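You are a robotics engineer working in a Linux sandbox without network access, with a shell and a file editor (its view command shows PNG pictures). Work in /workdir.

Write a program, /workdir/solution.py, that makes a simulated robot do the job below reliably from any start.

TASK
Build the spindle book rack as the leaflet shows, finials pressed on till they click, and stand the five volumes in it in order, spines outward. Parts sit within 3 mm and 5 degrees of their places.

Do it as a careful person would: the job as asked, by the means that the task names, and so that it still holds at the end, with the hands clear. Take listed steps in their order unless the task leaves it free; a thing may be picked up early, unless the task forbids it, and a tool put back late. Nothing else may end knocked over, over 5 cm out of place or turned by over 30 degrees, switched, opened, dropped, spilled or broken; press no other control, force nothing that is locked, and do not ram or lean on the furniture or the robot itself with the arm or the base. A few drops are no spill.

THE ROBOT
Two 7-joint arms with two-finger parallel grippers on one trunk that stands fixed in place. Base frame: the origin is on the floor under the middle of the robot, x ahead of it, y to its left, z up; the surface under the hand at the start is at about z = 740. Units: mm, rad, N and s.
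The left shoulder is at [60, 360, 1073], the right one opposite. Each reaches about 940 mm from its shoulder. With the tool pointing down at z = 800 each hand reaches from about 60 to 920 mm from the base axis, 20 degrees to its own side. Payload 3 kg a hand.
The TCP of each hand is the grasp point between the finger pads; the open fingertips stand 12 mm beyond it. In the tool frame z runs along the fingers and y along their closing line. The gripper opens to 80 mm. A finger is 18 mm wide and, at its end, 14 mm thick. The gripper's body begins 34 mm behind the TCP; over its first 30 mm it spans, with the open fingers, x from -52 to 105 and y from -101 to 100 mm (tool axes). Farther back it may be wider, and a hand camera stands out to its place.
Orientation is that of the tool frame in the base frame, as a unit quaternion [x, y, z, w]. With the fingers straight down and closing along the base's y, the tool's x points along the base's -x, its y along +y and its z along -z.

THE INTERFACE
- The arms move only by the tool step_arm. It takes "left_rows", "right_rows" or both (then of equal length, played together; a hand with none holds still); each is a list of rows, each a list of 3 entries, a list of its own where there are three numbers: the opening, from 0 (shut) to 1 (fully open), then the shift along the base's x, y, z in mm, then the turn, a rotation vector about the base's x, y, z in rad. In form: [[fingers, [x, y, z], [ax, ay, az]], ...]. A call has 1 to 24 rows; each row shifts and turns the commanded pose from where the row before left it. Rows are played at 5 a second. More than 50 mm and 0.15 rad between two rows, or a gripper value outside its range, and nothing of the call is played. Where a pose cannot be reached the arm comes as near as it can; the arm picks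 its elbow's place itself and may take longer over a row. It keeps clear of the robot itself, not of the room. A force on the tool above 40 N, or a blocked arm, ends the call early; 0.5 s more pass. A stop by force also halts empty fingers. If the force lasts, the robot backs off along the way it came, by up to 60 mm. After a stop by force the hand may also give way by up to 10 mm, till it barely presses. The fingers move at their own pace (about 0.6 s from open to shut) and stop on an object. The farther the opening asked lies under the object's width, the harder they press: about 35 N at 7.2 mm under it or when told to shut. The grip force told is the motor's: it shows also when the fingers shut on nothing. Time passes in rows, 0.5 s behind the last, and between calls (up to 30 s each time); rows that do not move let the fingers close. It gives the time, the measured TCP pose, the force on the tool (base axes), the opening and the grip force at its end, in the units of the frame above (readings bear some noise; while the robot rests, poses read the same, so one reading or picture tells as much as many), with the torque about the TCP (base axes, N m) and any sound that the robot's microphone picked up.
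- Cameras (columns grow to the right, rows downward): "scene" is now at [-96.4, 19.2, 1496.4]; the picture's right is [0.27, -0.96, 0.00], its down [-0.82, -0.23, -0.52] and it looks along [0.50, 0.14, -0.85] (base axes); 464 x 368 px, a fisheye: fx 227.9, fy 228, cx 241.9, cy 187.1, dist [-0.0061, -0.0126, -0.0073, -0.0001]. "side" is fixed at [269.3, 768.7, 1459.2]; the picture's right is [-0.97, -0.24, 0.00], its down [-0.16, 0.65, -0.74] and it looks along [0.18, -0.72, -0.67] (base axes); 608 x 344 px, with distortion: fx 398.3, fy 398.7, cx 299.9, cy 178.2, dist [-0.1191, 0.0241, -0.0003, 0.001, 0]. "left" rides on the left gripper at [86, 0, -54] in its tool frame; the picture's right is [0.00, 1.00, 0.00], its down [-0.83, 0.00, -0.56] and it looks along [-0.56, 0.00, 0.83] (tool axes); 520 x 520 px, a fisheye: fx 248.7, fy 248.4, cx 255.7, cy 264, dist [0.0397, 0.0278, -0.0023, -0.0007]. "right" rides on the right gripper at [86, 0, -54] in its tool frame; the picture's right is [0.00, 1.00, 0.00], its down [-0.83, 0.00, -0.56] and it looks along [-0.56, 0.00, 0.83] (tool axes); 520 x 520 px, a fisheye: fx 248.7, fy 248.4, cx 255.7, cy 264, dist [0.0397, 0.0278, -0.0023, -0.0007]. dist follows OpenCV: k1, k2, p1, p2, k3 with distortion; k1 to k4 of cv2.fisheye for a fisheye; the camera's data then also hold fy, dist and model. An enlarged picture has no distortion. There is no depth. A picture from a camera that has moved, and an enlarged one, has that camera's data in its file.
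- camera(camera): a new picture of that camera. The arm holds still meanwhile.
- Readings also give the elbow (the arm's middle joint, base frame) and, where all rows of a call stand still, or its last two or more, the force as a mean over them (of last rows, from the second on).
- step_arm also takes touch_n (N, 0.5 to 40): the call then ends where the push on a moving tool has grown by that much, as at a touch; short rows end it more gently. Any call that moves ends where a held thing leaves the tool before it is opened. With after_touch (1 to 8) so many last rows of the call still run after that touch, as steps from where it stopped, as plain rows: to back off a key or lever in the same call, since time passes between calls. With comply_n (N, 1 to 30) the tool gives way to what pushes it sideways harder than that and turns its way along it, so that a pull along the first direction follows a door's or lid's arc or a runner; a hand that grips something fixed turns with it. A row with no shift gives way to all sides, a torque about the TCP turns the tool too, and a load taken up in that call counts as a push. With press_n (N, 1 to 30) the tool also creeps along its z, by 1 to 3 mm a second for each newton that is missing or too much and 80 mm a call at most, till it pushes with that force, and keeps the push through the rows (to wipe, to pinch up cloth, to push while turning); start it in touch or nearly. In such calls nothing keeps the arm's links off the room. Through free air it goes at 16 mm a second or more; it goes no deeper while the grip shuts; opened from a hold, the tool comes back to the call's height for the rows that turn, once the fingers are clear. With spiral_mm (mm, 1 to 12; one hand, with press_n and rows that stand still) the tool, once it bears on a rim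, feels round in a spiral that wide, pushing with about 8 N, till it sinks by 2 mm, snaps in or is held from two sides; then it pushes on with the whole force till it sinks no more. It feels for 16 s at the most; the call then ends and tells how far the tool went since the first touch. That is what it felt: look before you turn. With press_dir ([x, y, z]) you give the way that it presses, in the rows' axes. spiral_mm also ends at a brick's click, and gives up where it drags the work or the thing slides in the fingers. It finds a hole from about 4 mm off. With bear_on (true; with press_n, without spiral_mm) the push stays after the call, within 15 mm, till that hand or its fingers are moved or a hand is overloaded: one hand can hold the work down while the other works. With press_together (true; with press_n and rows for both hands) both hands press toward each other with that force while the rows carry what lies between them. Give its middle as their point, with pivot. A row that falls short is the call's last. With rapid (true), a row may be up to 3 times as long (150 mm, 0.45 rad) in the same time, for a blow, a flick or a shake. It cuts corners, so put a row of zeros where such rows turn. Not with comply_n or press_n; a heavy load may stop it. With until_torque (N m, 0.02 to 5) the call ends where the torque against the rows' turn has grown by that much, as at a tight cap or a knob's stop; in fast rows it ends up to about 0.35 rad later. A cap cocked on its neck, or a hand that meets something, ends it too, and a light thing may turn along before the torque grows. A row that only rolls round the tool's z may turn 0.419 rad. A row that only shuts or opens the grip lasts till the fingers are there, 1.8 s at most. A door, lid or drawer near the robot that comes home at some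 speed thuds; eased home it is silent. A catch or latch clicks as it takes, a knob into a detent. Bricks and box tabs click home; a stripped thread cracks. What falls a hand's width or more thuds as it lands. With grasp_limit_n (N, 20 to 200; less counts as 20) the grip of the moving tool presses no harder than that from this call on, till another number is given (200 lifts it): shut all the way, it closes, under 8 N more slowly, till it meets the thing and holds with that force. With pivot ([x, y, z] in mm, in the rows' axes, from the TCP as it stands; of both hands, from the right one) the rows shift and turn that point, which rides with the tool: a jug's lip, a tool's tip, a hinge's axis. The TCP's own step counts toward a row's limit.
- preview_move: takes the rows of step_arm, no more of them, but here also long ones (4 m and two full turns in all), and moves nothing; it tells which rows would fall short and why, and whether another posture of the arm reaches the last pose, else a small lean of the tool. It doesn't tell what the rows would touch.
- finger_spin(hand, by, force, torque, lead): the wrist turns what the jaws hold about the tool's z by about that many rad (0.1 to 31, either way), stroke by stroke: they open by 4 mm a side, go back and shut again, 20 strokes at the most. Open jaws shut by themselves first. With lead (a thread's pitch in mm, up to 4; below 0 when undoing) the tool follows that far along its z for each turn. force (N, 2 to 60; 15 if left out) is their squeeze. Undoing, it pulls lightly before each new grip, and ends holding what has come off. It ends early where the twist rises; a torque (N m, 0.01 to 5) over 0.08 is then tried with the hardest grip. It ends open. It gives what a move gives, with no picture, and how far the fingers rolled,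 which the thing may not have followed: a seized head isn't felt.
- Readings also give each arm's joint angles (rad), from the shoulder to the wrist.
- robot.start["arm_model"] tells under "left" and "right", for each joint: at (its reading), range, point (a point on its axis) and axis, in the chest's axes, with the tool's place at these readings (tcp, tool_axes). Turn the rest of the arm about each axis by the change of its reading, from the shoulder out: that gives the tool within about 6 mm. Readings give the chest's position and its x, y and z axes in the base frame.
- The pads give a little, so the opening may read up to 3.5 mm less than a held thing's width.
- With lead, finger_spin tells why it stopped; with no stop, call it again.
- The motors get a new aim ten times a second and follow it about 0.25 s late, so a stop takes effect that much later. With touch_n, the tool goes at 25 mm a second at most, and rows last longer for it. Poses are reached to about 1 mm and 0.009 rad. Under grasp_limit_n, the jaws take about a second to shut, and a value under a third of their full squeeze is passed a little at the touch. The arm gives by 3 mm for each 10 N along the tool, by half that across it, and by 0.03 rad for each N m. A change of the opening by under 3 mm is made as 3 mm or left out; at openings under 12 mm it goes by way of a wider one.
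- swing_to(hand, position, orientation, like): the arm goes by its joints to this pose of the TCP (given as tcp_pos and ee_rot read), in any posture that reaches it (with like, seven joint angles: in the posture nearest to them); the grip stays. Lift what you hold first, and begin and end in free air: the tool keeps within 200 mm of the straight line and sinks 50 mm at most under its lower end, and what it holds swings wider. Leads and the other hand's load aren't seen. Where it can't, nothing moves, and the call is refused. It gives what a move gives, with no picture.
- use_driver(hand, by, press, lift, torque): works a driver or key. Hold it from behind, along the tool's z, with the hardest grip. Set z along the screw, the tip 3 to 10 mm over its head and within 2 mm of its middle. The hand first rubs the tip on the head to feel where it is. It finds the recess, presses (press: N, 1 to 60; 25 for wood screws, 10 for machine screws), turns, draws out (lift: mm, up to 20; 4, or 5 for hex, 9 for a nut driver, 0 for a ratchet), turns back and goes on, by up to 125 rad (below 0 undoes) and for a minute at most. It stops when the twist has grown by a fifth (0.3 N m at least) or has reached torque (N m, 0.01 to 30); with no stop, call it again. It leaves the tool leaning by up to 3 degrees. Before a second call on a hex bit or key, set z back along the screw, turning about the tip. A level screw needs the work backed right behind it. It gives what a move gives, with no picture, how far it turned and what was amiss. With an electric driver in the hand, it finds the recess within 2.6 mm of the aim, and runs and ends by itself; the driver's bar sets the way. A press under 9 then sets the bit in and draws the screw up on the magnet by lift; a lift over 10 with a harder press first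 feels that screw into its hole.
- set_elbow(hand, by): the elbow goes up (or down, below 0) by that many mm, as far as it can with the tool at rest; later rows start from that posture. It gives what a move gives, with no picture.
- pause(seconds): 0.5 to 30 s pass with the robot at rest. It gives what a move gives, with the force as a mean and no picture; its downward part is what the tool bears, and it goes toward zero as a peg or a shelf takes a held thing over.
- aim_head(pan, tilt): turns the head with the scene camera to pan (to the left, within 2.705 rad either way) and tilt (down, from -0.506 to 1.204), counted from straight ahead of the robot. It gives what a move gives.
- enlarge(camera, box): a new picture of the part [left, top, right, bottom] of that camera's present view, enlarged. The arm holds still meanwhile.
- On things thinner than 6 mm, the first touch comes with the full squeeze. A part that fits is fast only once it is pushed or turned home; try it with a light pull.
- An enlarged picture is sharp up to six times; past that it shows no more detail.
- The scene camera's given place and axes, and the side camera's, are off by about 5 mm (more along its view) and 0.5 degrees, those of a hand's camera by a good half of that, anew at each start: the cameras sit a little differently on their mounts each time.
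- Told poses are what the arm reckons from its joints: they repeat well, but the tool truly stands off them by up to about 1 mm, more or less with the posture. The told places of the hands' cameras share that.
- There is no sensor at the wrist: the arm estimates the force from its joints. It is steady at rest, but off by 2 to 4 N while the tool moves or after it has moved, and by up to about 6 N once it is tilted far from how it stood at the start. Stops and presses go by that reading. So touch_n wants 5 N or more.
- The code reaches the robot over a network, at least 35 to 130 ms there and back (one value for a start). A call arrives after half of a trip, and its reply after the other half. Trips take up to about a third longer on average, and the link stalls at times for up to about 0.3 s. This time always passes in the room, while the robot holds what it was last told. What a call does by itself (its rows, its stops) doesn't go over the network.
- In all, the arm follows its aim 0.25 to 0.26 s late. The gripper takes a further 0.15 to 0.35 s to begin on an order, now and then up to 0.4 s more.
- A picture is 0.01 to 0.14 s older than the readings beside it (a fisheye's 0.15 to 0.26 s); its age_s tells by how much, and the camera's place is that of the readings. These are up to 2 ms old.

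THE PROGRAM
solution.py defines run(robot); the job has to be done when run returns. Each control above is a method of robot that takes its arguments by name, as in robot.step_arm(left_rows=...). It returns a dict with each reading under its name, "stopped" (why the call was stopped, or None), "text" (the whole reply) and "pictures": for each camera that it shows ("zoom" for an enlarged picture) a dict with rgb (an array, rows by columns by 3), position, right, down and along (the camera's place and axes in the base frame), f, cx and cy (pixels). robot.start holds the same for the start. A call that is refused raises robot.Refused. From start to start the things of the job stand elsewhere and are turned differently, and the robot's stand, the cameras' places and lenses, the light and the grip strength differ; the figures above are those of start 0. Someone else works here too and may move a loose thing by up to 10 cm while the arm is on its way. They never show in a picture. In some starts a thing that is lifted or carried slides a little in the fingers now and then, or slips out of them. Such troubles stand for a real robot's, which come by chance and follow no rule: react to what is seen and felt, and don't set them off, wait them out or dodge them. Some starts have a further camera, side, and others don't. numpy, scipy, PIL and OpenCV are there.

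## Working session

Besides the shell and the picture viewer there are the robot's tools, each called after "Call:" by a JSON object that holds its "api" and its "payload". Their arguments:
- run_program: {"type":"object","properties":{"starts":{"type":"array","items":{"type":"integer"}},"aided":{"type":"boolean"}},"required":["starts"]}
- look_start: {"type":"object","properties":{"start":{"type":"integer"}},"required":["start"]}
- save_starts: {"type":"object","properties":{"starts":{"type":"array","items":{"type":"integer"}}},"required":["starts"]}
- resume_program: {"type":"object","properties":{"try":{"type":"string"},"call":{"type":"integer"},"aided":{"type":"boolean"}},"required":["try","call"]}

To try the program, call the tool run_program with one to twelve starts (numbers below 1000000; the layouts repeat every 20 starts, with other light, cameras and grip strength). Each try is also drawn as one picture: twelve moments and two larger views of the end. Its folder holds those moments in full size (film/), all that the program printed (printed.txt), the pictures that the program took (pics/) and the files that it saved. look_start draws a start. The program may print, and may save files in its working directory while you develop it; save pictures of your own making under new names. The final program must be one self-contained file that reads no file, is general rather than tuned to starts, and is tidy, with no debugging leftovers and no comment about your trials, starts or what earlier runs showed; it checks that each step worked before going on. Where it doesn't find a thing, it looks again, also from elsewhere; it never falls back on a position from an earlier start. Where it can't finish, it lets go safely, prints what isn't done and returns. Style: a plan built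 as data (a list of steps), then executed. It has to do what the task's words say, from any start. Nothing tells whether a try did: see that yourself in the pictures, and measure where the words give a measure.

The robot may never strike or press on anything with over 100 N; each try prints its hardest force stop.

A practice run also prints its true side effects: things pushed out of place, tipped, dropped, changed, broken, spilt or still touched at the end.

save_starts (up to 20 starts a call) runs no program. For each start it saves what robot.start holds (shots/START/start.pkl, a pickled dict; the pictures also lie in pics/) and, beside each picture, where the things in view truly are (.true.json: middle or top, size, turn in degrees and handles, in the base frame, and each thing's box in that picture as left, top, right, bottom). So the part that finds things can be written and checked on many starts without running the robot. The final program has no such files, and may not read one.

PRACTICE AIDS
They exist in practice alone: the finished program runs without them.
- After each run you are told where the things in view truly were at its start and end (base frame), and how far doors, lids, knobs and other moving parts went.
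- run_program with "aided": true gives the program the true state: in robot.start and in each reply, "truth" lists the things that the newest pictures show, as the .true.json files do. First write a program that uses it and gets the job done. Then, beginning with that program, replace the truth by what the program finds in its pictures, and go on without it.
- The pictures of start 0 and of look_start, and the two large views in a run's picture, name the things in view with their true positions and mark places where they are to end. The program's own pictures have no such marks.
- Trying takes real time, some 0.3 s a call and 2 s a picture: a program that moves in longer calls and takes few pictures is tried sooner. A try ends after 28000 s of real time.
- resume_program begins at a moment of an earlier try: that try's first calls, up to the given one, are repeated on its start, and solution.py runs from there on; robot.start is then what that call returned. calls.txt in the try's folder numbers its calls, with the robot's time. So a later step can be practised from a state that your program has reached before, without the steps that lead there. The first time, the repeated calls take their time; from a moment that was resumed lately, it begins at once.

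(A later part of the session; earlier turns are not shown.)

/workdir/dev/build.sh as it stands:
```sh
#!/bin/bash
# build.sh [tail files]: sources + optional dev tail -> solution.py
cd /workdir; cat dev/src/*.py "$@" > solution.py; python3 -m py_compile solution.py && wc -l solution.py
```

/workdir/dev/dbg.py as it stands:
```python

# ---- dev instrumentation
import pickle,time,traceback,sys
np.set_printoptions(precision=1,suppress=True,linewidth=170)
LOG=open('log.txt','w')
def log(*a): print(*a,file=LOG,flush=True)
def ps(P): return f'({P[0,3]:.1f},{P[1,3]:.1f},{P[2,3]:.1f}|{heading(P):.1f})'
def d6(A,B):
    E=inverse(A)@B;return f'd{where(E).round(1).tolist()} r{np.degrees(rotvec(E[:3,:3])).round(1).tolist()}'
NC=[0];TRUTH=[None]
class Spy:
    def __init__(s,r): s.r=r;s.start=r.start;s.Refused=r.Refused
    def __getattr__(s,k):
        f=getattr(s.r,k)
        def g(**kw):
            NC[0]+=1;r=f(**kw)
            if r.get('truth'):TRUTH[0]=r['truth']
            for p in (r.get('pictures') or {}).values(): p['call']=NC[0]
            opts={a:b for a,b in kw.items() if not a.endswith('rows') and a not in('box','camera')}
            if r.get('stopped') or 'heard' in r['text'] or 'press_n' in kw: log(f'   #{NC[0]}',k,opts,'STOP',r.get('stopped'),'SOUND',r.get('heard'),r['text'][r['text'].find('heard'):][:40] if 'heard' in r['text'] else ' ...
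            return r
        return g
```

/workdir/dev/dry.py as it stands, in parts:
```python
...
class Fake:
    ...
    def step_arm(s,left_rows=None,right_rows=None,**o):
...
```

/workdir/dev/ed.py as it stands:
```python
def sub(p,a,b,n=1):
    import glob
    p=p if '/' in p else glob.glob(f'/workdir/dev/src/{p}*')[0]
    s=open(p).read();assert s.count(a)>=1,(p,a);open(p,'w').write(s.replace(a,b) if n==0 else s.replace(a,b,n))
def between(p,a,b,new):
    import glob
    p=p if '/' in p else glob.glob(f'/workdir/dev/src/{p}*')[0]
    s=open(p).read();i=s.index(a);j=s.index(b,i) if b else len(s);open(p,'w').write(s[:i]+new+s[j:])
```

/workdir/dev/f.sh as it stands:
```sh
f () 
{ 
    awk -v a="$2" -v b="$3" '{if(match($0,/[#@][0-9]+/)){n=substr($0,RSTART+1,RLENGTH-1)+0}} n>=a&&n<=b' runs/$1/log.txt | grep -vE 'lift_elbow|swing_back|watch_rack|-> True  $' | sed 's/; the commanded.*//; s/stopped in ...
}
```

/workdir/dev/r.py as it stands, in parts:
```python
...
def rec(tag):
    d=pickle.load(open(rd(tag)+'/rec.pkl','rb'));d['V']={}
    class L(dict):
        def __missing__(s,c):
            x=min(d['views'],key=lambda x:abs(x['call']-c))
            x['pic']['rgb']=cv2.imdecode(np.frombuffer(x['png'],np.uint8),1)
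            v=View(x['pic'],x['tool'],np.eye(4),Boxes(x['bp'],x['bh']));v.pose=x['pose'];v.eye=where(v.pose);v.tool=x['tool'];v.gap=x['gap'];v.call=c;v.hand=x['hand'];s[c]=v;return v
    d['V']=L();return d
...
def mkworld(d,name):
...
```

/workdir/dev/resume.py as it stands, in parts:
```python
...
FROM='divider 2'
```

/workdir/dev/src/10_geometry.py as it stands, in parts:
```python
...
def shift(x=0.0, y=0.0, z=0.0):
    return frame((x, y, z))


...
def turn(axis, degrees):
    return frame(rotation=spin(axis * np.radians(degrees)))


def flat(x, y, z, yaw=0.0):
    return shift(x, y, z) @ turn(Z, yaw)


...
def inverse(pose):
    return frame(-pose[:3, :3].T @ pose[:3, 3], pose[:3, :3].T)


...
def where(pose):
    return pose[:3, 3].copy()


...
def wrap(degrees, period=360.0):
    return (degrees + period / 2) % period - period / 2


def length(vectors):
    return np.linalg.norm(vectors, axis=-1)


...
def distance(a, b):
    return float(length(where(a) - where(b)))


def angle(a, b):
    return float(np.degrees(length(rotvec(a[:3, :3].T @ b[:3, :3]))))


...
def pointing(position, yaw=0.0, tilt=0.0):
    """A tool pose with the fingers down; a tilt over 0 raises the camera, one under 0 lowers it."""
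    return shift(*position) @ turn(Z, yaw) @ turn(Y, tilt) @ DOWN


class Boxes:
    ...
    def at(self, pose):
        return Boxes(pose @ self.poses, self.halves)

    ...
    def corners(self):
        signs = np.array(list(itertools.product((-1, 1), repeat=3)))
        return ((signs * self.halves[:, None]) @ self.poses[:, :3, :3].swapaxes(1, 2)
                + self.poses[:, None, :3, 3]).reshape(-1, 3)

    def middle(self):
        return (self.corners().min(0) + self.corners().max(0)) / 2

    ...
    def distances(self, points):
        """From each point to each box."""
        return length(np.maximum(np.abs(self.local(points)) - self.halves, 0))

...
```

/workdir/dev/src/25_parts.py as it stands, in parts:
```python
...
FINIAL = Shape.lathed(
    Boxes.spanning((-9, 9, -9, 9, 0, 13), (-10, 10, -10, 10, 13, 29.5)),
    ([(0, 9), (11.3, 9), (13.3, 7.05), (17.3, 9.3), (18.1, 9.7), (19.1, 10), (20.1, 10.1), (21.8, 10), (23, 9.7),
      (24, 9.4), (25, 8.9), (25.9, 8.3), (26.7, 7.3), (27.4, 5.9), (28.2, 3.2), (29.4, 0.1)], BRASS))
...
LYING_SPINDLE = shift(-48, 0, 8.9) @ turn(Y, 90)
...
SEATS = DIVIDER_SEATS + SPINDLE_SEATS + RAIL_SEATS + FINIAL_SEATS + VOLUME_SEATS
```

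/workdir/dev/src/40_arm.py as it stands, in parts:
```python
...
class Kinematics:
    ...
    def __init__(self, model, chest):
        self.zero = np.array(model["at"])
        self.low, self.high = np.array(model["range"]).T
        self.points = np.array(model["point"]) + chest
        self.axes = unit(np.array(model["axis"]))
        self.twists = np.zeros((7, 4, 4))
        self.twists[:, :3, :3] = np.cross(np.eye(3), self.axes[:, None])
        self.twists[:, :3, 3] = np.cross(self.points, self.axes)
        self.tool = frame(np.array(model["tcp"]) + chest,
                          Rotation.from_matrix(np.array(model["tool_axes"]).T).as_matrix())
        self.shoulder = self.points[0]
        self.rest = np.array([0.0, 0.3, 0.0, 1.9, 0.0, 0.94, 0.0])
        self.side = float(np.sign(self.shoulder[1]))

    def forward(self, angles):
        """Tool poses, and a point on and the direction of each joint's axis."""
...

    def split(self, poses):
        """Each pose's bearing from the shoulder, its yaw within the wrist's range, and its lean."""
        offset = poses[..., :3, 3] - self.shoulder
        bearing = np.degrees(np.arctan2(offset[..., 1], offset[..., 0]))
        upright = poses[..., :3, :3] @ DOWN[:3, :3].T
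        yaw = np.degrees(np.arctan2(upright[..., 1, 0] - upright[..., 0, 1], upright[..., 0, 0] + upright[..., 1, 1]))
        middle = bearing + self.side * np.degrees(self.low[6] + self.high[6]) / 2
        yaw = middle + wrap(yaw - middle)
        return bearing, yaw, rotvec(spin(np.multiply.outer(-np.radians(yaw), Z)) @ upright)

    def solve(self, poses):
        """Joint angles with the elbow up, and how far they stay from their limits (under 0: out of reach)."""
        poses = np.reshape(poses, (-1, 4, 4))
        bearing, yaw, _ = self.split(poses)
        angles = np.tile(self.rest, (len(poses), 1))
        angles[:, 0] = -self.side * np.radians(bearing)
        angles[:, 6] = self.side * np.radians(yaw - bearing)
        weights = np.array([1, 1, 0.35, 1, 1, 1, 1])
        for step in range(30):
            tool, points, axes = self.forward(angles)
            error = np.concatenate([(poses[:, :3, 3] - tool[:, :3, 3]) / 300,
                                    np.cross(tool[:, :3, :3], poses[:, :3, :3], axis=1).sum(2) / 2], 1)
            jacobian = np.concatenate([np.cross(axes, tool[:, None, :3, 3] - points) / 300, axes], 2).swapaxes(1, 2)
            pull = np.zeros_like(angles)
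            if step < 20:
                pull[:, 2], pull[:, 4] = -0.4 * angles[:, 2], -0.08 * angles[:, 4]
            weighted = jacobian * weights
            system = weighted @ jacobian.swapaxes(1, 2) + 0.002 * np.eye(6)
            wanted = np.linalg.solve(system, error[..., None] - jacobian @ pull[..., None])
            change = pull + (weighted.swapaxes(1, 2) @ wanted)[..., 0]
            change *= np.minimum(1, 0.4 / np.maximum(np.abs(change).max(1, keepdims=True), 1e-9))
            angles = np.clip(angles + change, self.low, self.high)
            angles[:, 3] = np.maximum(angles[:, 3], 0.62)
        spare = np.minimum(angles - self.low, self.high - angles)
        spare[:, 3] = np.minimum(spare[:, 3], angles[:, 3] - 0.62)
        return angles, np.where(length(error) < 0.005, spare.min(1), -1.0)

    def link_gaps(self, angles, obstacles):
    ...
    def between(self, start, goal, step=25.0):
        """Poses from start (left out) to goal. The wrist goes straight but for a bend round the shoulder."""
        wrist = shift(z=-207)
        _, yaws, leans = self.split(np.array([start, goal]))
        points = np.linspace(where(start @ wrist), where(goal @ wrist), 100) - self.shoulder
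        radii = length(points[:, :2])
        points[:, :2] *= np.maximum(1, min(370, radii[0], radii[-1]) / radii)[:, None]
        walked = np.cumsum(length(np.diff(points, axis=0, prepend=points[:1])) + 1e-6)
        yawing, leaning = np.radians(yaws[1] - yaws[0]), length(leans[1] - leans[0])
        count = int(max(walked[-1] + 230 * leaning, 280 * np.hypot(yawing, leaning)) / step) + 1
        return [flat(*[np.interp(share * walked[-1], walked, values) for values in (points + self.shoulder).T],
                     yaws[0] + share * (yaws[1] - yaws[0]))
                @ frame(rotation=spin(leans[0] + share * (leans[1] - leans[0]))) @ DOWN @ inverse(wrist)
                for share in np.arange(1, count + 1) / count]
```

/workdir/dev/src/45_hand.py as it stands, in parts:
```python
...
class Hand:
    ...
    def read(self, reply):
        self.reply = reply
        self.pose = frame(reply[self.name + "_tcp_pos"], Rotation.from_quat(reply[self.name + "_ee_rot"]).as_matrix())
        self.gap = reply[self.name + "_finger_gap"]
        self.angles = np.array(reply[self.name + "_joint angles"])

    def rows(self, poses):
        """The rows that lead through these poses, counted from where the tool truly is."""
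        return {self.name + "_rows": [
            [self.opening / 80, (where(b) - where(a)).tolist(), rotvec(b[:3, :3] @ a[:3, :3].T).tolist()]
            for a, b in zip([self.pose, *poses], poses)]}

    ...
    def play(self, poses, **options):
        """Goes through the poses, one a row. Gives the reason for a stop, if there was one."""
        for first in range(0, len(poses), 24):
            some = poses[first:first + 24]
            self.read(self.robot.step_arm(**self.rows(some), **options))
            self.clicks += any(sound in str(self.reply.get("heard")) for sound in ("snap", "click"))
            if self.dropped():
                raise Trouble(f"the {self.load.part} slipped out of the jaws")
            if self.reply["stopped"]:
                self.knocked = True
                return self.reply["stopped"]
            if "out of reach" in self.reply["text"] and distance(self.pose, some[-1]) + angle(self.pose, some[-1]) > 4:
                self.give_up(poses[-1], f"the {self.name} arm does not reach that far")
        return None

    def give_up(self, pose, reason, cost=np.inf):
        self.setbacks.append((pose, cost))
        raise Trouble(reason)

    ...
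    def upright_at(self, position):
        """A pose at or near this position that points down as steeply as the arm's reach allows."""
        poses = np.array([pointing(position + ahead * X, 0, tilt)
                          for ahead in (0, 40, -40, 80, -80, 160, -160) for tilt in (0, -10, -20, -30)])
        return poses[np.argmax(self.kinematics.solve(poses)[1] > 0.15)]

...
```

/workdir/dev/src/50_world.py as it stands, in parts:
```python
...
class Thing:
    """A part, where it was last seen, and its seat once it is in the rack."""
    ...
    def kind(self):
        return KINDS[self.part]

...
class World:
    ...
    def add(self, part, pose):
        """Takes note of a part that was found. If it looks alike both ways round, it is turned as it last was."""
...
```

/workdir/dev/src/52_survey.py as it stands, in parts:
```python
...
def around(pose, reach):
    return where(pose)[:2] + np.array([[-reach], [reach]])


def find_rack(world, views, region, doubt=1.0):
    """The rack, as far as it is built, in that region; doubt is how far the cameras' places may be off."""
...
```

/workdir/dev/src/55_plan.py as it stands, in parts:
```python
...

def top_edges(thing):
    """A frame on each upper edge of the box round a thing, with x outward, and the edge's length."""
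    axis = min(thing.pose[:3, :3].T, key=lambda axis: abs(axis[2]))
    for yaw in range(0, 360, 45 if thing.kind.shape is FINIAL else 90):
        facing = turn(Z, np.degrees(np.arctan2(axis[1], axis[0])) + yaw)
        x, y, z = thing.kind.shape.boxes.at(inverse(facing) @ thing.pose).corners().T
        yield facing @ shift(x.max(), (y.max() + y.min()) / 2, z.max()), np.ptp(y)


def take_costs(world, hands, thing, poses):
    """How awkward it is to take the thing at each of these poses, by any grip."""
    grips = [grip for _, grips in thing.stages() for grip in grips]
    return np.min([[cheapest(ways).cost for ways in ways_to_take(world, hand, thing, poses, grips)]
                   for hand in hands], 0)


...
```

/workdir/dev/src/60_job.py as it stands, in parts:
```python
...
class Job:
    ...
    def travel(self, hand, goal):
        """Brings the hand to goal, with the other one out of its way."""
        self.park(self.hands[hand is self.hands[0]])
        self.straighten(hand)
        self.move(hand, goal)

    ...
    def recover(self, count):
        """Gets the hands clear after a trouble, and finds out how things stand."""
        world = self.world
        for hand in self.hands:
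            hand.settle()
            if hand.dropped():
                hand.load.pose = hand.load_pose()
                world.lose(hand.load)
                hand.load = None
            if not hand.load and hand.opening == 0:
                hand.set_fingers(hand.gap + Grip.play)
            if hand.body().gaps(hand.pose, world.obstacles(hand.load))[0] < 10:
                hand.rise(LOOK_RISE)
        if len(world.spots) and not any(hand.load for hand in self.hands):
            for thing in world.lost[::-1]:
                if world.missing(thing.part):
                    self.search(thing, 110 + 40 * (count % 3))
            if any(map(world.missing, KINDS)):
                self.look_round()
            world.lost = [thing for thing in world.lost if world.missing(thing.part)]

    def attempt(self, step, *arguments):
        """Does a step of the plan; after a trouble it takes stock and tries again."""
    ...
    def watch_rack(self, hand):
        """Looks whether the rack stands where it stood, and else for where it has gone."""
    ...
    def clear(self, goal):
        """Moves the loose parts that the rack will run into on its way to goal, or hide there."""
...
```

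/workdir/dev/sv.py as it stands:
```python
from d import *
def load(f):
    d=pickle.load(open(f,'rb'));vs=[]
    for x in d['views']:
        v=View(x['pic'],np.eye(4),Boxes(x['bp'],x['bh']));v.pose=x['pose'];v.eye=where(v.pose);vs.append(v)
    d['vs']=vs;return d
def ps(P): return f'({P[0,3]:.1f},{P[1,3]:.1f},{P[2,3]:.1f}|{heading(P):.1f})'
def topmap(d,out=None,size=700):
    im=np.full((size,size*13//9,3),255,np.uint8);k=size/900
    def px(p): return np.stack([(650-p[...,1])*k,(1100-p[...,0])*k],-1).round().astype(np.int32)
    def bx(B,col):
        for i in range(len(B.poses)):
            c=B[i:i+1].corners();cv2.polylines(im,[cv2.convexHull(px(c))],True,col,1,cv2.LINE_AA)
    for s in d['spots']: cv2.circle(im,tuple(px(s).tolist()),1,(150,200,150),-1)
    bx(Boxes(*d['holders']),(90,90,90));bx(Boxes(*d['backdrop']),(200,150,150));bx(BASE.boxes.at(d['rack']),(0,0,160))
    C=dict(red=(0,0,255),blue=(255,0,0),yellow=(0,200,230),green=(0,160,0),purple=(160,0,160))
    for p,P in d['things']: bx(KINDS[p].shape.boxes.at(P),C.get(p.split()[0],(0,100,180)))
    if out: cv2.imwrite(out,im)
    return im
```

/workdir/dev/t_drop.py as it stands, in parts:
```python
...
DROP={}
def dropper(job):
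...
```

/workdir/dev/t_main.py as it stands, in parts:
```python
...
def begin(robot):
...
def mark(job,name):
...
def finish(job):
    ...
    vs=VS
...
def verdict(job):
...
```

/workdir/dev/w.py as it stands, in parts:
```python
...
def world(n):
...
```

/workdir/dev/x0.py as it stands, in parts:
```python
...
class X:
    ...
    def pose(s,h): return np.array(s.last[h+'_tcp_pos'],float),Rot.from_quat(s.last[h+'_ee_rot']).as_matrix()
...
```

View /workdir/tmp/o.png

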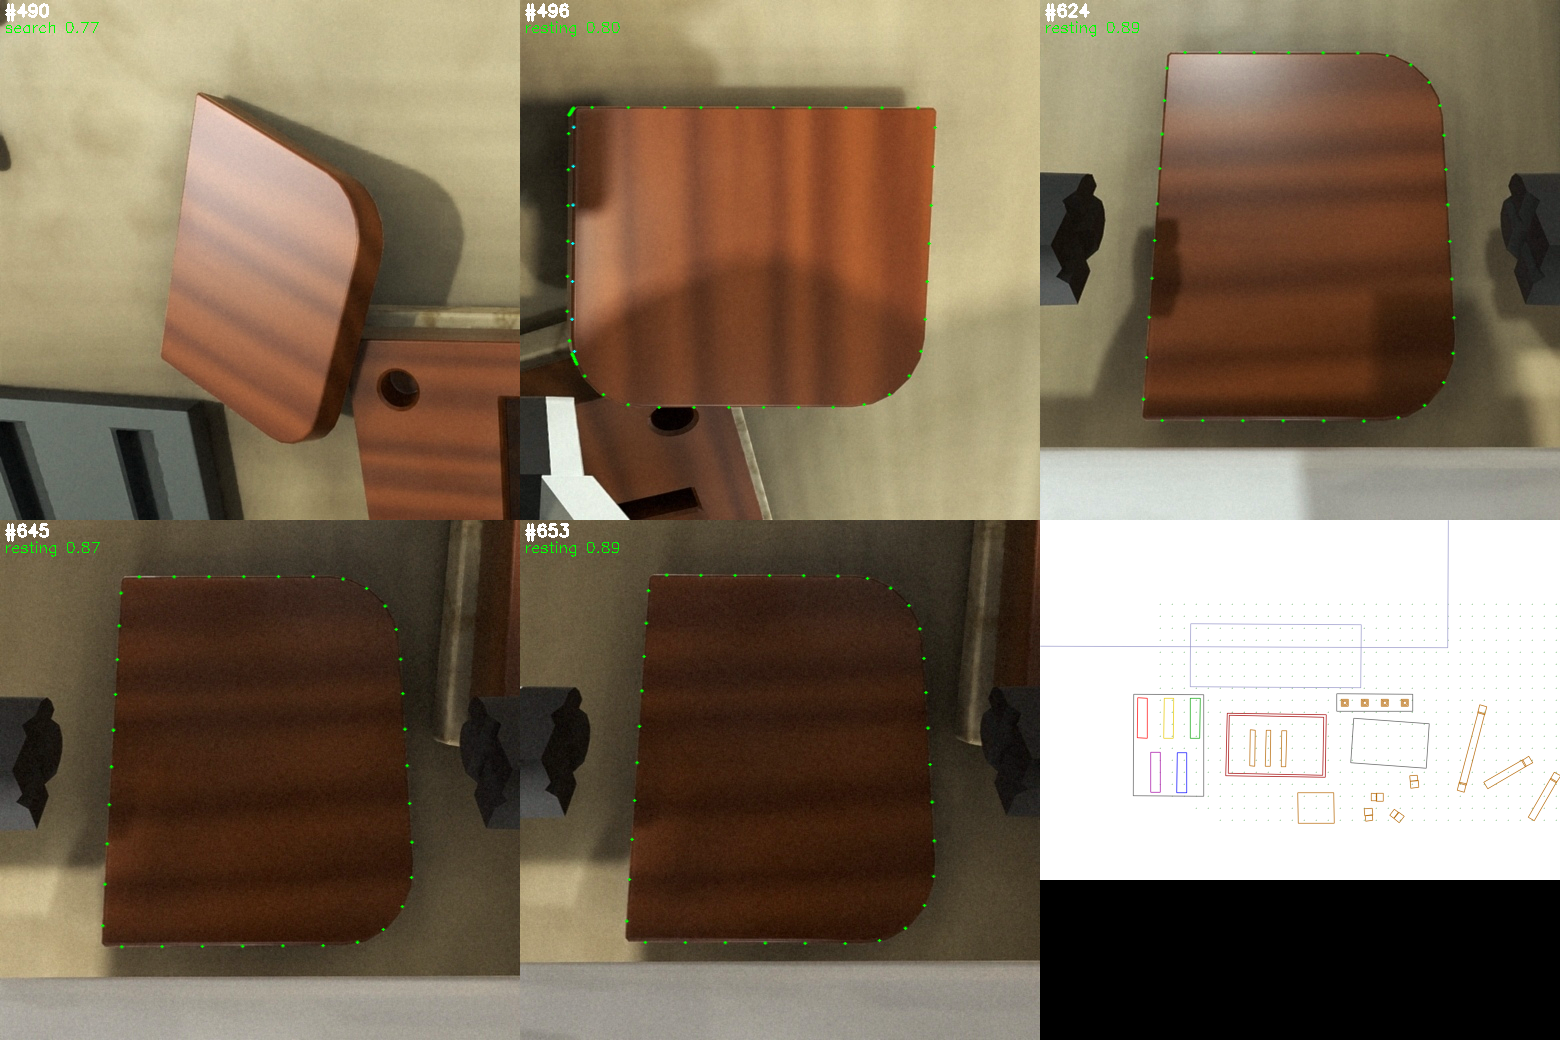

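```bash
cd /workdir && grep -nE "#6(6[5-9]|7[0-9]) " runs/065_start346/log.txt | cut -c1-900; sed -n '665,680p' runs/065_start346/calls.txt; grep -nE "#62[67] " runs/065_start346/log.txt | cut -c1-1500; sed -n 20,200p dev/t_main.py | cut -c1-330 | grep -nE "OFF|UNREACHED|SHORT" 
```

```text
180:#665 install divider 4
181: #665 detour divider(342.5,-39.4,745.7|0.0) divider 4
183: #665 relocate divider(342.5,-39.4,745.7|0.0) Way[right c5.4 [381.0, -39.0, 756.0] yaw-90 lean[-0.0, 48.0] rel0.0] Way[right c2.7 [385.0, -19.0, 785.0] yaw120 lean[0.0, -42.0] rel0.0]
184:  #665 grasp divider(342.5,-39.4,745.7|0.0) Way[right c5.4 [381.0, -39.0, 756.0] yaw-90 lean[-0.0, 48.0] rel0.0]
185:   #674 UNREACHED right (440.3,-336.1,859.9|-67.9) -> (380.5,-39.4,796.2|90.0) q0 [-0.19, -0.03, 0.86, 2.65, 1.71, 0.65, 0.72] q [1.45, 0.88, -0.95, 2.25, 2.88, -0.53, 2.06] plan [0.33, 0.06, -0.0, 2.71, -1.31, 0.87, -0.49] .531, 2.058] right_elbow: [160.0, -97.1, 1238.9] right hand out of reach, approached as far as the arm can: row 15 (row 15: joint 5, 6, 7 at its end (1 is at the shoulder); short by 5.0 mm and 0.035 rad) right joints allow a turn about the tool's z of: [0.0, -
189:#674 recover 7
190:#676 install divider 4
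191: #676 detour divider(342.5,-39.4,745.7|0.0) divider 4
193: #676 relocate divider(342.5,-39.4,745.7|0.0) Way[left c10.3 [381.0, -39.0, 756.0] yaw-90 lean[-0.0, 48.0] rel0.0] Way[left c4.2 [385.0, -19.0, 785.0] yaw-240 lean[-0.0, -42.0] rel0.0]
194:  #676 grasp divider(342.5,-39.4,745.7|0.0) Way[left c10.3 [381.0, -39.0, 756.0] yaw-90 lean[-0.0, 48.0] rel0.0]
195:   #678 lift_elbow right (440.4,-336.1,859.9|-67.9) q [1.4, 0.9, -1.0] -> [1.4, 0.9, -1.0] plan [0.3, 0.1, -0.0] 0.0
196:   #679 SHORT right (440.4,-336.1,859.9|-67.9) -> (440.4,-336.1,955.1|-67.9) q [1.45, 0.88, -0.95, 2.25, 2.88, -0.53, 2.06] plan [0.33, 0.06, -0.0, 2.71, -1.32, 0.87, -0.49] 1 right hand would fall short: row 1 (row 1: joint 5, 6 at its end (1 is at the shoulder); short by 60.0 mm and 0.0 rad; another posture of the arm reaches the last pose)
665 1087.5 s pause
666 1090.3 s step_arm
667 1090.5 s preview_move
668 1095.9 s step_arm
669 1100.9 s step_arm
670 1101.1 s preview_move
671 1106.7 s step_arm
672 1108.5 s step_arm
673 1119.7 s step_arm
674 1126.7 s step_arm
675 1127.9 s pause
676 1129.0 s pause
677 1131.8 s step_arm
678 1132.7 s set_elbow
679 1132.9 s preview_move
680 1133.1 s preview_move
138:   #627 OFF right d[-0.1, 3.8, -3.9] r[-1.1, -0.1, -0.1] q [-0.67, 1.17, 0.9, 2.28, -2.53, -0.04, -2.33] plan [0.94, 0.41, -0.3, 2.48, 1.77, 0.81, -3.65] time_s: 1021.7 left_tcp_pos: [160.5, 719.3, 1019.9] left_ee_rot: [-0.61, 0.792, 0.003, -0.002] left_contact_force: [2.1, 1.0, 1.4] left_ft_torque: [0.
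36:                t=self.reply['text'];log(f'   #{NC[0]} UNREACHED',self.name,ps(self.pose),'->',ps(poses[-1]),'q0',[round(float(x),2) for x in a0],'q',[round(float(x),2) for x in self.angles],'plan',[round(float(x),2) for x in self.posture()],t[t.find('out of reach')-60:][:260].replace('\n',' '))
39:            log(f'   #{NC[0]} OFF',self.name,d6(poses[-1],self.pose),'q',[round(float(x),2) for x in self.angles],'plan',[round(float(x),2) for x in self.kinematics.solve(poses[-1])[0][0]],self.reply['text'][:150].replace('\n',' '))
45:        if 'fall short' in t and LAST[0]!=NC[0]-1:log(f'   #{NC[0]} SHORT',self.name,ps(self.pose),'->',ps(poses[-1]),'q',[round(float(x),2) for x in self.angles],'plan',[round(float(x),2) for x in self.posture()],len(some),t[:330].replace('\n',' '))
```

```bash
cd /workdir && dev/build.sh && dev/py - <<'E'
from r import *
d=rec('065_start346');W,H=mkworld(d,-1)
for h in H:
    k=h.kinematics;print(k.low.round(2).tolist(),k.high.round(2).tolist())
k=H[0].kinematics
for yaw in (-80,-85,-90,-95,-100):
  for lean in (0,48,-48):
    P=pointing((380,-39,756),yaw,lean);b,y,l=k.split(P);a,s=k.solve(P);print(yaw,lean,round(float(b)),round(float(y)),[round(float(x),2) for x in a[0]],s.round(2))
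E
```

```text
2397 solution.py
[-2.86, -1.73, -2.86, 0.1, -2.86, -0.58, -3.65] [2.86, 1.73, 2.86, 3.04, 2.86, 3.12, 2.08]
[-2.86, -1.73, -2.86, 0.1, -2.86, -0.58, -3.65] [2.86, 1.73, 2.86, 3.04, 2.86, 3.12, 2.08]
-80 0 45 -80 [0.88, 0.44, -0.06, 2.5, 0.14, 0.2, 2.08] [0.]
-80 48 45 -80 [0.59, 0.48, 0.02, 2.44, 1.81, 0.76, 0.28] [0.59]
-80 -48 45 -80 [1.75, 0.88, -0.74, 2.07, 0.03, 1.04, 2.08] [-1.]
-85 0 45 -85 [0.95, 0.45, -0.12, 2.5, 0.25, 0.21, 2.08] [-1.]
-85 48 45 -85 [0.61, 0.48, 0.02, 2.46, 1.92, 0.74, 0.26] [0.58]
-85 -48 45 -85 [1.74, 0.91, -0.76, 2.04, 0.11, 1.1, 2.08] [-1.]
-90 0 45 270 [0.55, 0.45, 0.17, 2.49, -0.36, 0.22, -3.65] [-1.]
-90 48 45 270 [1.04, 0.53, -0.42, 2.44, 1.79, 0.95, -3.65] [-1.]
-90 -48 45 270 [0.97, 0.69, -0.02, 1.98, -0.46, 1.24, -3.43] [0.22]
-95 0 45 265 [0.62, 0.45, 0.12, 2.5, -0.25, 0.2, -3.65] [-1.]
-95 48 45 265 [1.12, 0.51, -0.44, 2.47, 1.96, 0.86, -3.65] [-1.]
-95 -48 45 265 [0.96, 0.71, -0.02, 1.95, -0.4, 1.26, -3.4] [0.24]
-100 0 45 260 [0.7, 0.44, 0.06, 2.5, -0.13, 0.2, -3.65] [0.]
-100 48 45 260 [1.26, 0.54, -0.56, 2.5, 2.11, 0.91, -3.65] [-1.]
-100 -48 45 260 [0.94, 0.72, -0.02, 1.93, -0.35, 1.29, -3.38] [0.27]
```

```bash
cd /workdir && . dev/f.sh; f 065_start346 255 490 150 | grep -vE "^ *(load|rack|resting|inspect|measure|#[0-9]+ (aim|bring|insert|let_go|step_arm))" | cut -c1-150 | head -60; dev/py dev/r.py 065_start346 440n 448n 456n 502n 518n 551n
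```

```text
 #289 grasp divider(541.0,-248.6,746.0|86.0) Way[right c4.5 [541.0,-249.0,811.0] yaw-4 lean[-0.0,0.0] rel0.0]
  -> None gap11.7 
row 21 (right han
  !! the divider slipped out of the jaws
 !! the divider slipped out of the jaws
#301 recover 0
 #304 search divider(533.8,-57.2,895.3|-92.4) 110
  #321 find_fallen (.,.)
   -> M(435.7,-113.5,744.5|67.8) s0.82t61 M(608.2,-14.8,766.4|178.3) s0.47t69 M(607.4,40.8,768.2|179.8) s0.36t56  (4s)
  search @338 s0.82 d[0.2,-0.0,0.3] r[0.1,-0.3,-0.2]
#338 install divider 2
 #338 grasp divider(544.4,-200.7,746.0|86.0) Way[right c4.5 [544.0,-201.0,811.0] yaw-4 lean[-0.0,0.0] rel0.0]
  -> None gap11.7 
   re_rack @353 s0.84 d[1.1,0.4,-0.2] r[0.0,0.0,0.2] T[0.6,1.4,1.0] y-0 t0
  -> Way[right c3.1 [529.0,80.0,828.0] yaw-1 lean[-0.0,-0.0] rel5]  
  re_rack @358 s0.79 d[-0.8,-0.0,-0.3] r[0.0,0.0,0.0] T[0.6,0.6,1.1] y-0 t0
  re_rack @361 s0.84 d[0.2,0.1,-0.6] r[0.0,0.0,-0.0] T[0.5,0.8,1.4] y-0 t0
  -> True F[1.4,0.7,-1.1] gap11.7 
 #365 inspect right divider 2
  re_rack @367 s0.77 d[-0.3,0.1,-0.4] r[0.0,0.0,-0.0] T[0.4,0.5,1.1] y-0 t0
  -> (0.4,0.4,0.5|0.1)  
#367 install divider 3
 #367 grasp divider(547.7,-152.9,746.0|86.0) Way[right c4.5 [548.0,-153.0,811.0] yaw-4 lean[-0.0,0.0] rel0.0]
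  -> None gap11.7 
   re_rack @381 s0.79 d[0.5,-0.2,-0.6] r[0.0,0.0,-0.0] T[0.6,1.1,1.3] y0 t0
  -> Way[right c3.3 [530.0,41.0,827.0] yaw-1 lean[-0.0,-0.0] rel5]  
  re_rack @386 s0.78 d[-0.3,0.4,-0.7] r[0.0,0.0,-0.1] T[0.2,0.8,1.5] y0 t0
  re_rack @389 s0.77 d[-0.1,0.6,-0.7] r[0.0,0.0,-0.1] T[-0.4,0.7,1.4] y0 t0
  -> True F[-1.0,-0.8,-1.5] gap11.7 
 #393 inspect right divider 3
  re_rack @395 s0.71 d[-0.0,-0.7,-0.2] r[0.0,0.0,0.2] T[0.4,0.6,1.0] y-0 t0
  -> (0.3,0.6,0.6|0.1)  
#395 install divider 4
 #395 detour divider(435.9,-113.1,744.5|-112.6) divider 4
  -> (NOWAY,NOWAY)  
 #395 make_room
  #395 roomy_pose
   -> (357.0,27.5,739.8|-91.0)  (11s)
  #395 detour short rail(384.0,152.7,739.0|-84.9) left rail
   -> (Way[right c1.6 [384.0,153.0,753.0] yaw95 lean[0.0,0.0] rel0.0],Way[right c2.6 [470.0,-520.0,754.0] yaw120 lean[0.0,0.0] rel0.0])  
  #395 relocate short rail(384.0,152.7,739.0|-84.9) Way[right c1.6 [384.0,153.0,753.0] yaw95 lean[0.0,0.0] rel0.0] Way[right c2.6 [470.0,-520.0,754.0]
   #395 grasp short rail(384.0,152.7,739.0|-84.9) Way[right c1.6 [384.0,153.0,753.0] yaw95 lean[0.0,0.0] rel0.0]
    -> None gap17.4 
   #405 set_down Way[right c2.6 [470.0,-520.0,754.0] yaw120 lean[0.0,0.0] rel0.0]
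  #417 detour short rail(373.7,-89.2,739.5|138.7) left rail
   -> (Way[right c4.3 [345.0,-64.0,754.0] yaw139 lean[0.0,0.0] rel0.0],Way[right c2.7 [443.0,-629.0,754.0] yaw-30 lean[0.0,0.0] rel0.0])  
  #417 relocate short rail(373.7,-89.2,739.5|138.7) Way[right c4.3 [345.0,-64.0,754.0] yaw139 lean[0.0,0.0] rel0.0] Way[right c2.7 [443.0,-629.0,754.0
   #417 grasp short rail(373.7,-89.2,739.5|138.7) Way[right c4.3 [345.0,-64.0,754.0] yaw139 lean[0.0,0.0] rel0.0]
    -> None gap17.2 
   #427 set_down Way[right c2.7 [443.0,-629.0,754.0] yaw-30 lean[0.0,0.0] rel0.0]
  #439 push divider(435.9,-113.1,744.5|-112.6) Way[right c7.9 [506.0,-107.0,790.0] yaw67 lean[0.0,0.0] rel0.0]
   !! the divider is not where it was
  !! the divider is not where it was
 !! the divider is not where it was
#452 recover 0
 #455 search divider(370.8,-86.5,744.4|-113.1) 110
  #473 find_fallen (.,.)
   -> M(436.0,-113.3,744.7|66.4) s0.83t60 M(431.8,-119.1,763.6|30.4) s0.47t82 M(484.6,-11.5,782.8|1.7) s0.45t11  (4s)
  search @490 s0.77 d[0.7,-0.2,0.0] r[-0.1,-0.4,-0.0]
#490 install divider 4
```

View /workdir/tmp/o.png

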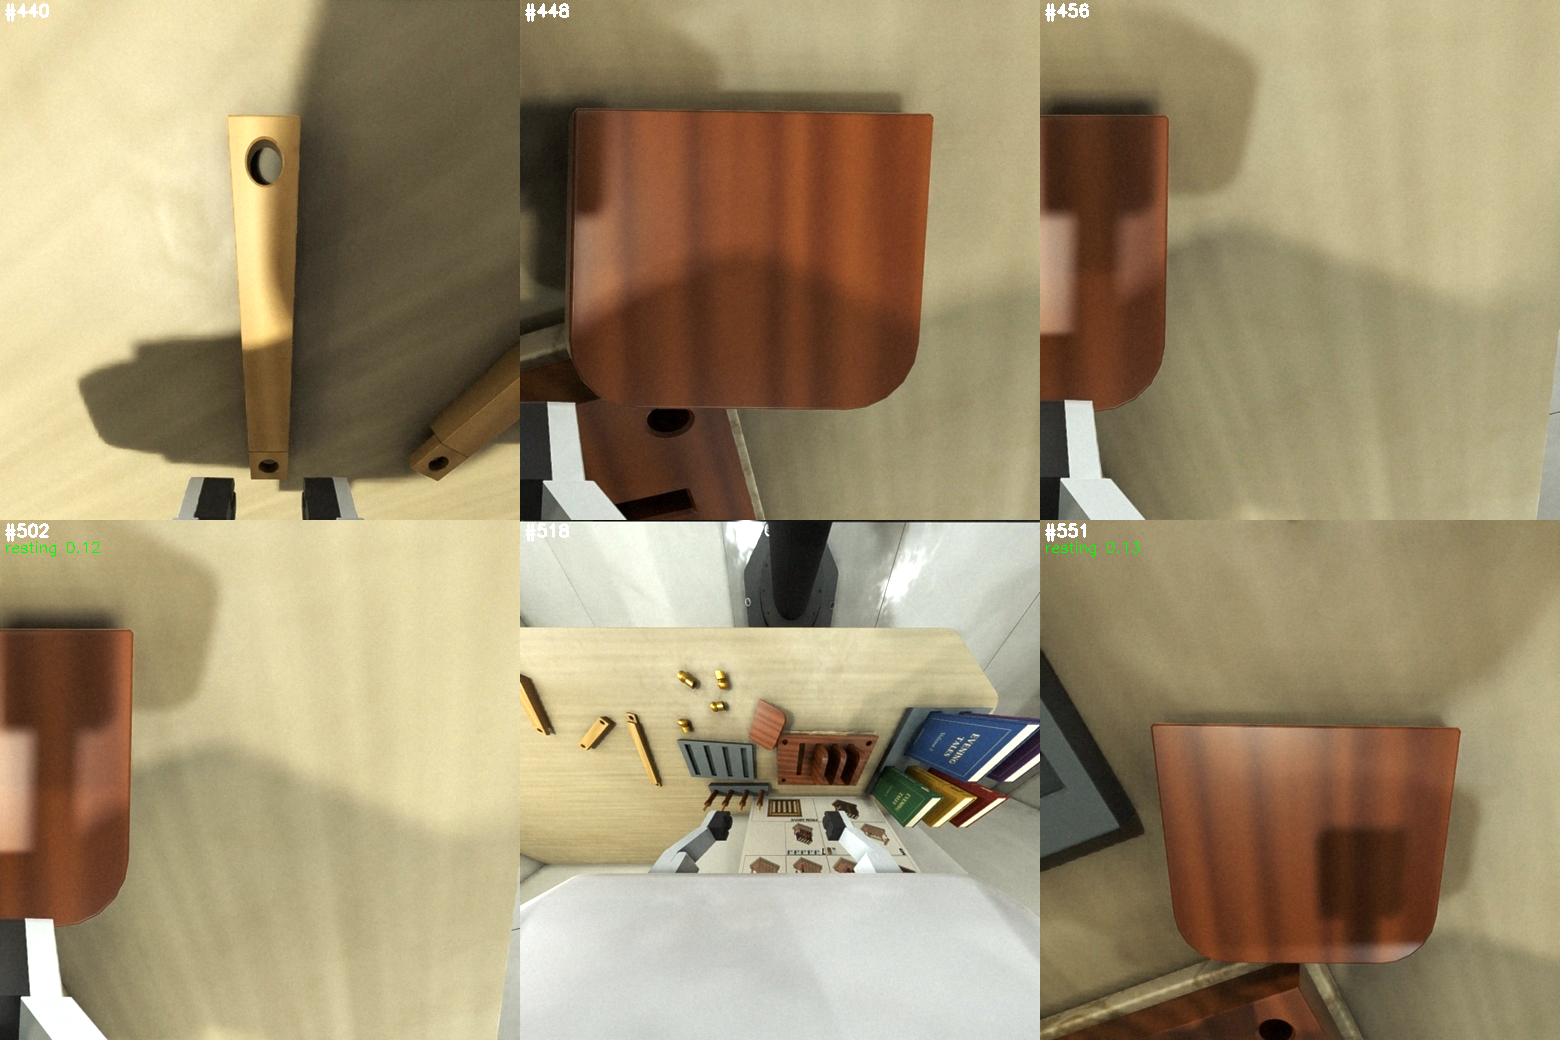

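```bash
cd /workdir && dev/py - <<'E'
from r import *
d=rec('065_start346');W,H=mkworld(d,-1)
calls=sorted({x['call'] for x in d['views']});print([c for c in calls if c>500])
for cs in ([510,514,518,522],[558,562,566,570],[574,578,582,587]):
    V=[d['V'][c] for c in cs]
    f=find_rack(W,V,around(W.rack,60));print(cs,ps(f.pose),round(f.support,2))
E
. dev/f.sh; grep -E "OFF|STOP" runs/065_start346/log.txt | cut -c1-200 | tail -12
```

```text
[502, 510, 514, 518, 522, 527, 531, 535, 539, 545, 551, 558, 562, 566, 570, 575, 579, 583, 587, 598, 609, 614, 624, 645, 653, 661]
[510, 514, 518, 522] (537.4,59.7,740.0|-90.9) 0.79
[558, 562, 566, 570] (537.7,59.7,740.0|-90.7) 0.78
[574, 578, 582, 587] (538.7,59.8,740.0|-91.2) 0.68
   #301 step_arm {} STOP stopped in row 21 (right hand): the held thing left the tool; the commanded pose is now the measured one SOUND thud heard: thud
   #610 step_arm {'touch_n': 6} STOP stopped in row 9 (left hand): the force on the tool changed by as much as was asked; the commanded pose now lies on the row's line, as far along as the tool got SO
   #627 OFF right d[-0.1, 3.8, -3.9] r[-1.1, -0.1, -0.1] q [-0.67, 1.17, 0.9, 2.28, -2.53, -0.04, -2.33] plan [0.94, 0.41, -0.3, 2.48, 1.77, 0.81, -3.65] time_s: 1021.7 left_tcp_pos: [160.5, 719.3, 10
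   #628 step_arm {'touch_n': 8} STOP stopped in row 2 (right hand): the force on the tool changed by as much as was asked; the commanded pose now lies on the row's line, as far along as the tool got S
   #647 step_arm {'touch_n': 8} STOP stopped in row 2 (left hand): the force on the tool changed by as much as was asked; the commanded pose now lies on the row's line, as far along as the tool got SO
   #655 step_arm {'touch_n': 8} STOP stopped in row 2 (left hand): the force on the tool changed by as much as was asked; the commanded pose now lies on the row's line, as far along as the tool got SO
   #663 step_arm {'touch_n': 8} STOP stopped in row 2 (left hand): the force on the tool changed by as much as was asked; the commanded pose now lies on the row's line, as far along as the tool got SO
```

```bash
cd /workdir && cat > tmp/e3.py <<'E'
from ed import *
sub('40','''    def split(self, poses):
        """Each pose's bearing from the shoulder, its yaw within the wrist's range, and its lean."""''','''    def split(self, poses):
        """Each pose's bearing from the shoulder, its yaw within the wrist's range, and its lean."""''')
sub('40','''        middle = bearing + self.side * np.degrees(self.low[6] + self.high[6]) / 2
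        yaw = middle + wrap(yaw - middle)
''','''        yaw = bearing + self.mid_yaw + wrap(yaw - bearing - self.mid_yaw)
''')
sub('40','''        self.side = float(np.sign(self.shoulder[1]))
''','''        self.side = float(np.sign(self.shoulder[1]))
        self.mid_yaw = self.side * np.degrees(self.low[6] + self.high[6]) / 2  # the middle of the wrist's range
''')
sub('40','''        spare[:, 3] = np.minimum(spare[:, 3], angles[:, 3] - 0.62)
''','''        spare[:, 3] = np.minimum(spare[:, 3], angles[:, 3] - 0.62)
        spare[:, 6] = np.minimum(spare[:, 6], (175 - np.abs(yaw - bearing - self.mid_yaw)) / 30)
''')
sub('40','''        _, yaws, leans = self.split(np.array([start, goal]))
''','''        _, yaws, leans = self.split(np.array([start, goal]))
        if np.ptp(yaws) > 335:  # they lie to either side of the end of the range
            yaws[1] = yaws[0] + wrap(yaws[1] - yaws[0])
''')
sub('45','''        """Goes through the poses, one a row. Gives the reason for a stop, if there was one."""
''','''        """Goes through the poses, one a row. Gives the reason for a stop, if there was one."""
        start = self.pose
''')
sub('45','''                self.give_up(poses[-1], f"the {self.name} arm does not reach that far")
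        return None
''','''                self.retrace([start, *poses[:first + len(some)]])
                self.give_up(poses[-1], f"the {self.name} arm does not reach that far")
        return None

    def retrace(self, poses):
        """Goes some way back along these poses, from the one at which the arm got stuck."""
        stuck = np.argmin([distance(self.pose, pose) + angle(self.pose, pose) for pose in poses])
        back = poses[max(stuck - 1, 0)::-1]
        self.read(self.robot.step_arm(**self.rows((self.kinematics.between(self.pose, back[0]) + back[1:])[:24])))
''')
between('55','def top_edges(','def take_costs(','''def top_edges(thing):
    """A frame on the middle of each upper edge of a thing, with x outward, and the edge's length."""
    axis = min(thing.pose[:3, :3].T, key=lambda axis: abs(axis[2]))
    for yaw in range(0, 360, 45 if thing.kind.shape is FINIAL else 90):
        facing = turn(Z, np.degrees(np.arctan2(axis[1], axis[0])) + yaw)
        boxes = thing.kind.shape.boxes.at(inverse(facing) @ thing.pose)
        x, y, z = boxes.corners().T
        plumb = (x.max(), boxes.middle()[1], z.max()) - np.outer(np.arange(0, np.ptp(z), 0.5), Z)
        yield facing @ shift(*plumb[np.argmax(boxes.distances(plumb - 4 * X).min(1) < 0.3)]), np.ptp(y)


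''')
sub('60','''        if len(world.spots) and not any(hand.load for hand in self.hands):
''','''        if len(world.spots) and not any(hand.load for hand in self.hands):
            with contextlib.suppress(Trouble):
                self.travel(self.hands[0], self.hands[0].upright_at((*where(world.rack)[:2] - (70, 0), 1020)))
                self.watch_rack(self.hands[0])
''')
E
dev/py tmp/e3.py; dev/build.sh; dev/py - <<'E'
from r import *
d=rec('065_start346');W,H=mkworld(d,'divider 1')
for t in W.things[7:]+[Thing('divider',flat(436,-113,744.5,67)@turn(Y,60))]:
    print(t.part,[(round(e[2,3]-740,1),round(s)) for e,s in top_edges(t)])
E
sed -n 1,60p dev/t_main.py | cut -c1-200 | grep -n "def \|Hand\." 
```

```text
2413 solution.py
4:def dump_state(job):
10:def slim(st):
12:def restore(job,s):
19:def short(a):
33:def trace(owner,name,after=None):
35:    def g(*a,**k):
44:def instrument():
45:    _look=Hand.look
46:    def look(self,points=None):
48:    Hand.look=look
49:    _play=Hand.play
50:    def play(self,poses,**o):
60:    Hand.play=playTraceback (most recent call last):
  File "<stdin>", line 2, in <module>
  File "/workdir/dev/r.py", line 23, in mkworld
    s=[s for n,s in d['states'] if n==name][-1] if isinstance(name,str) else d['states'][name][1]
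      ~~~~~~~~~~~~~~~~~~~~~~~~~~~~~~~~~~~~~^^^^
IndexError: list index out of range
```

```bash
cd /workdir && dev/py - <<'E'
from r import *
d=rec('062_start346');W,H=mkworld(d,'divider 1')
seen=set()
for t in W.things+[Thing('divider',flat(436,-113,744.5,67)@turn(Y,60)),Thing('spindle',flat(436,-113,740,67)@LYING_SPINDLE)][::-1]:
    print(t.part,[(round(float(e[2,3])-740,1),round(s)) for e,s in top_edges(t)]) if (t.part,round(t.pose[2,2],1)) not in seen else 0;seen.add((t.part,round(t.pose[2,2],1)))
E
cat > /workdir/dev/t_stress.py <<'E'
ODDS={'divider':.25,'spindle':.2,'long rail':.5,'short rail':.35,'finial':.08,'volume':.15}
SPAN=(0,1)
def run(robot):
    job=begin(robot);dropper(job);rng=np.random.default_rng(int(abs(robot.start['pictures']['scene']['rgb'][::40,::40].sum())))
    steps=[('survey',Job.survey),('room',Job.make_room)]+[(s.name,Job.build_up_to,s) for s in SEATS]+[('withdraw',Job.withdraw)]
    try:
        for name,*f in steps:
            if name==globals().get('UNTIL'):break
            if globals().get('FROM') and name!=FROM and not STATES: continue
            DROP.clear()
            if len(f)>1 and rng.random()<ODDS.get(f[1].part,ODDS['volume']):DROP['at']=rng.uniform(*SPAN)
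            mark(job,name);job.attempt(*f)
    except Exception: log(traceback.format_exc());print(name,traceback.format_exc().split('\n')[-2][-70:])
    finish(job);verdict(job)
E
cat > tmp/until.py <<'E'
UNTIL='back left spindle'
E
cat > tmp/odds.py <<'E'
ODDS={'divider':.7,'volume':0}
SPAN=(0.05,.8)
E
dev/build.sh dev/dbg.py dev/t_main.py tmp/until.py dev/t_drop.py dev/t_stress.py tmp/odds.py
```

```text
divider [(82.0, 90), (82.0, 12), (82.0, 90), (82.0, 12)]
spindle [(80.0, 18), (80.0, 18), (80.0, 18), (80.0, 18)]
red volume [(148.0, 100), (148.0, 24), (148.0, 100), (148.0, 24)]
yellow volume [(148.0, 100), (148.0, 24), (148.0, 100), (148.0, 24)]
green volume [(148.0, 100), (148.0, 24), (148.0, 100), (148.0, 24)]
purple volume [(148.0, 100), (148.0, 24), (148.0, 100), (148.0, 24)]
blue volume [(148.0, 100), (148.0, 24), (148.0, 100), (148.0, 24)]
long rail [(7.7, 18), (14.7, 221), (7.7, 18), (14.7, 221)]
short rail [(13.9, 18), (13.9, 130), (13.9, 18), (13.9, 130)]
finial [(20.0, 30), (20.5, 35), (18.0, 20), (20.5, 35), (20.0, 30), (20.5, 35), (20.5, 20), (20.5, 35)]
spindle [(17.9, 96), (14.9, 18), (17.9, 96), (12.9, 18)]
divider [(30.7, 72), (12.2, 90), (30.7, 72), (44.7, 90)]
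2632 solution.py
```

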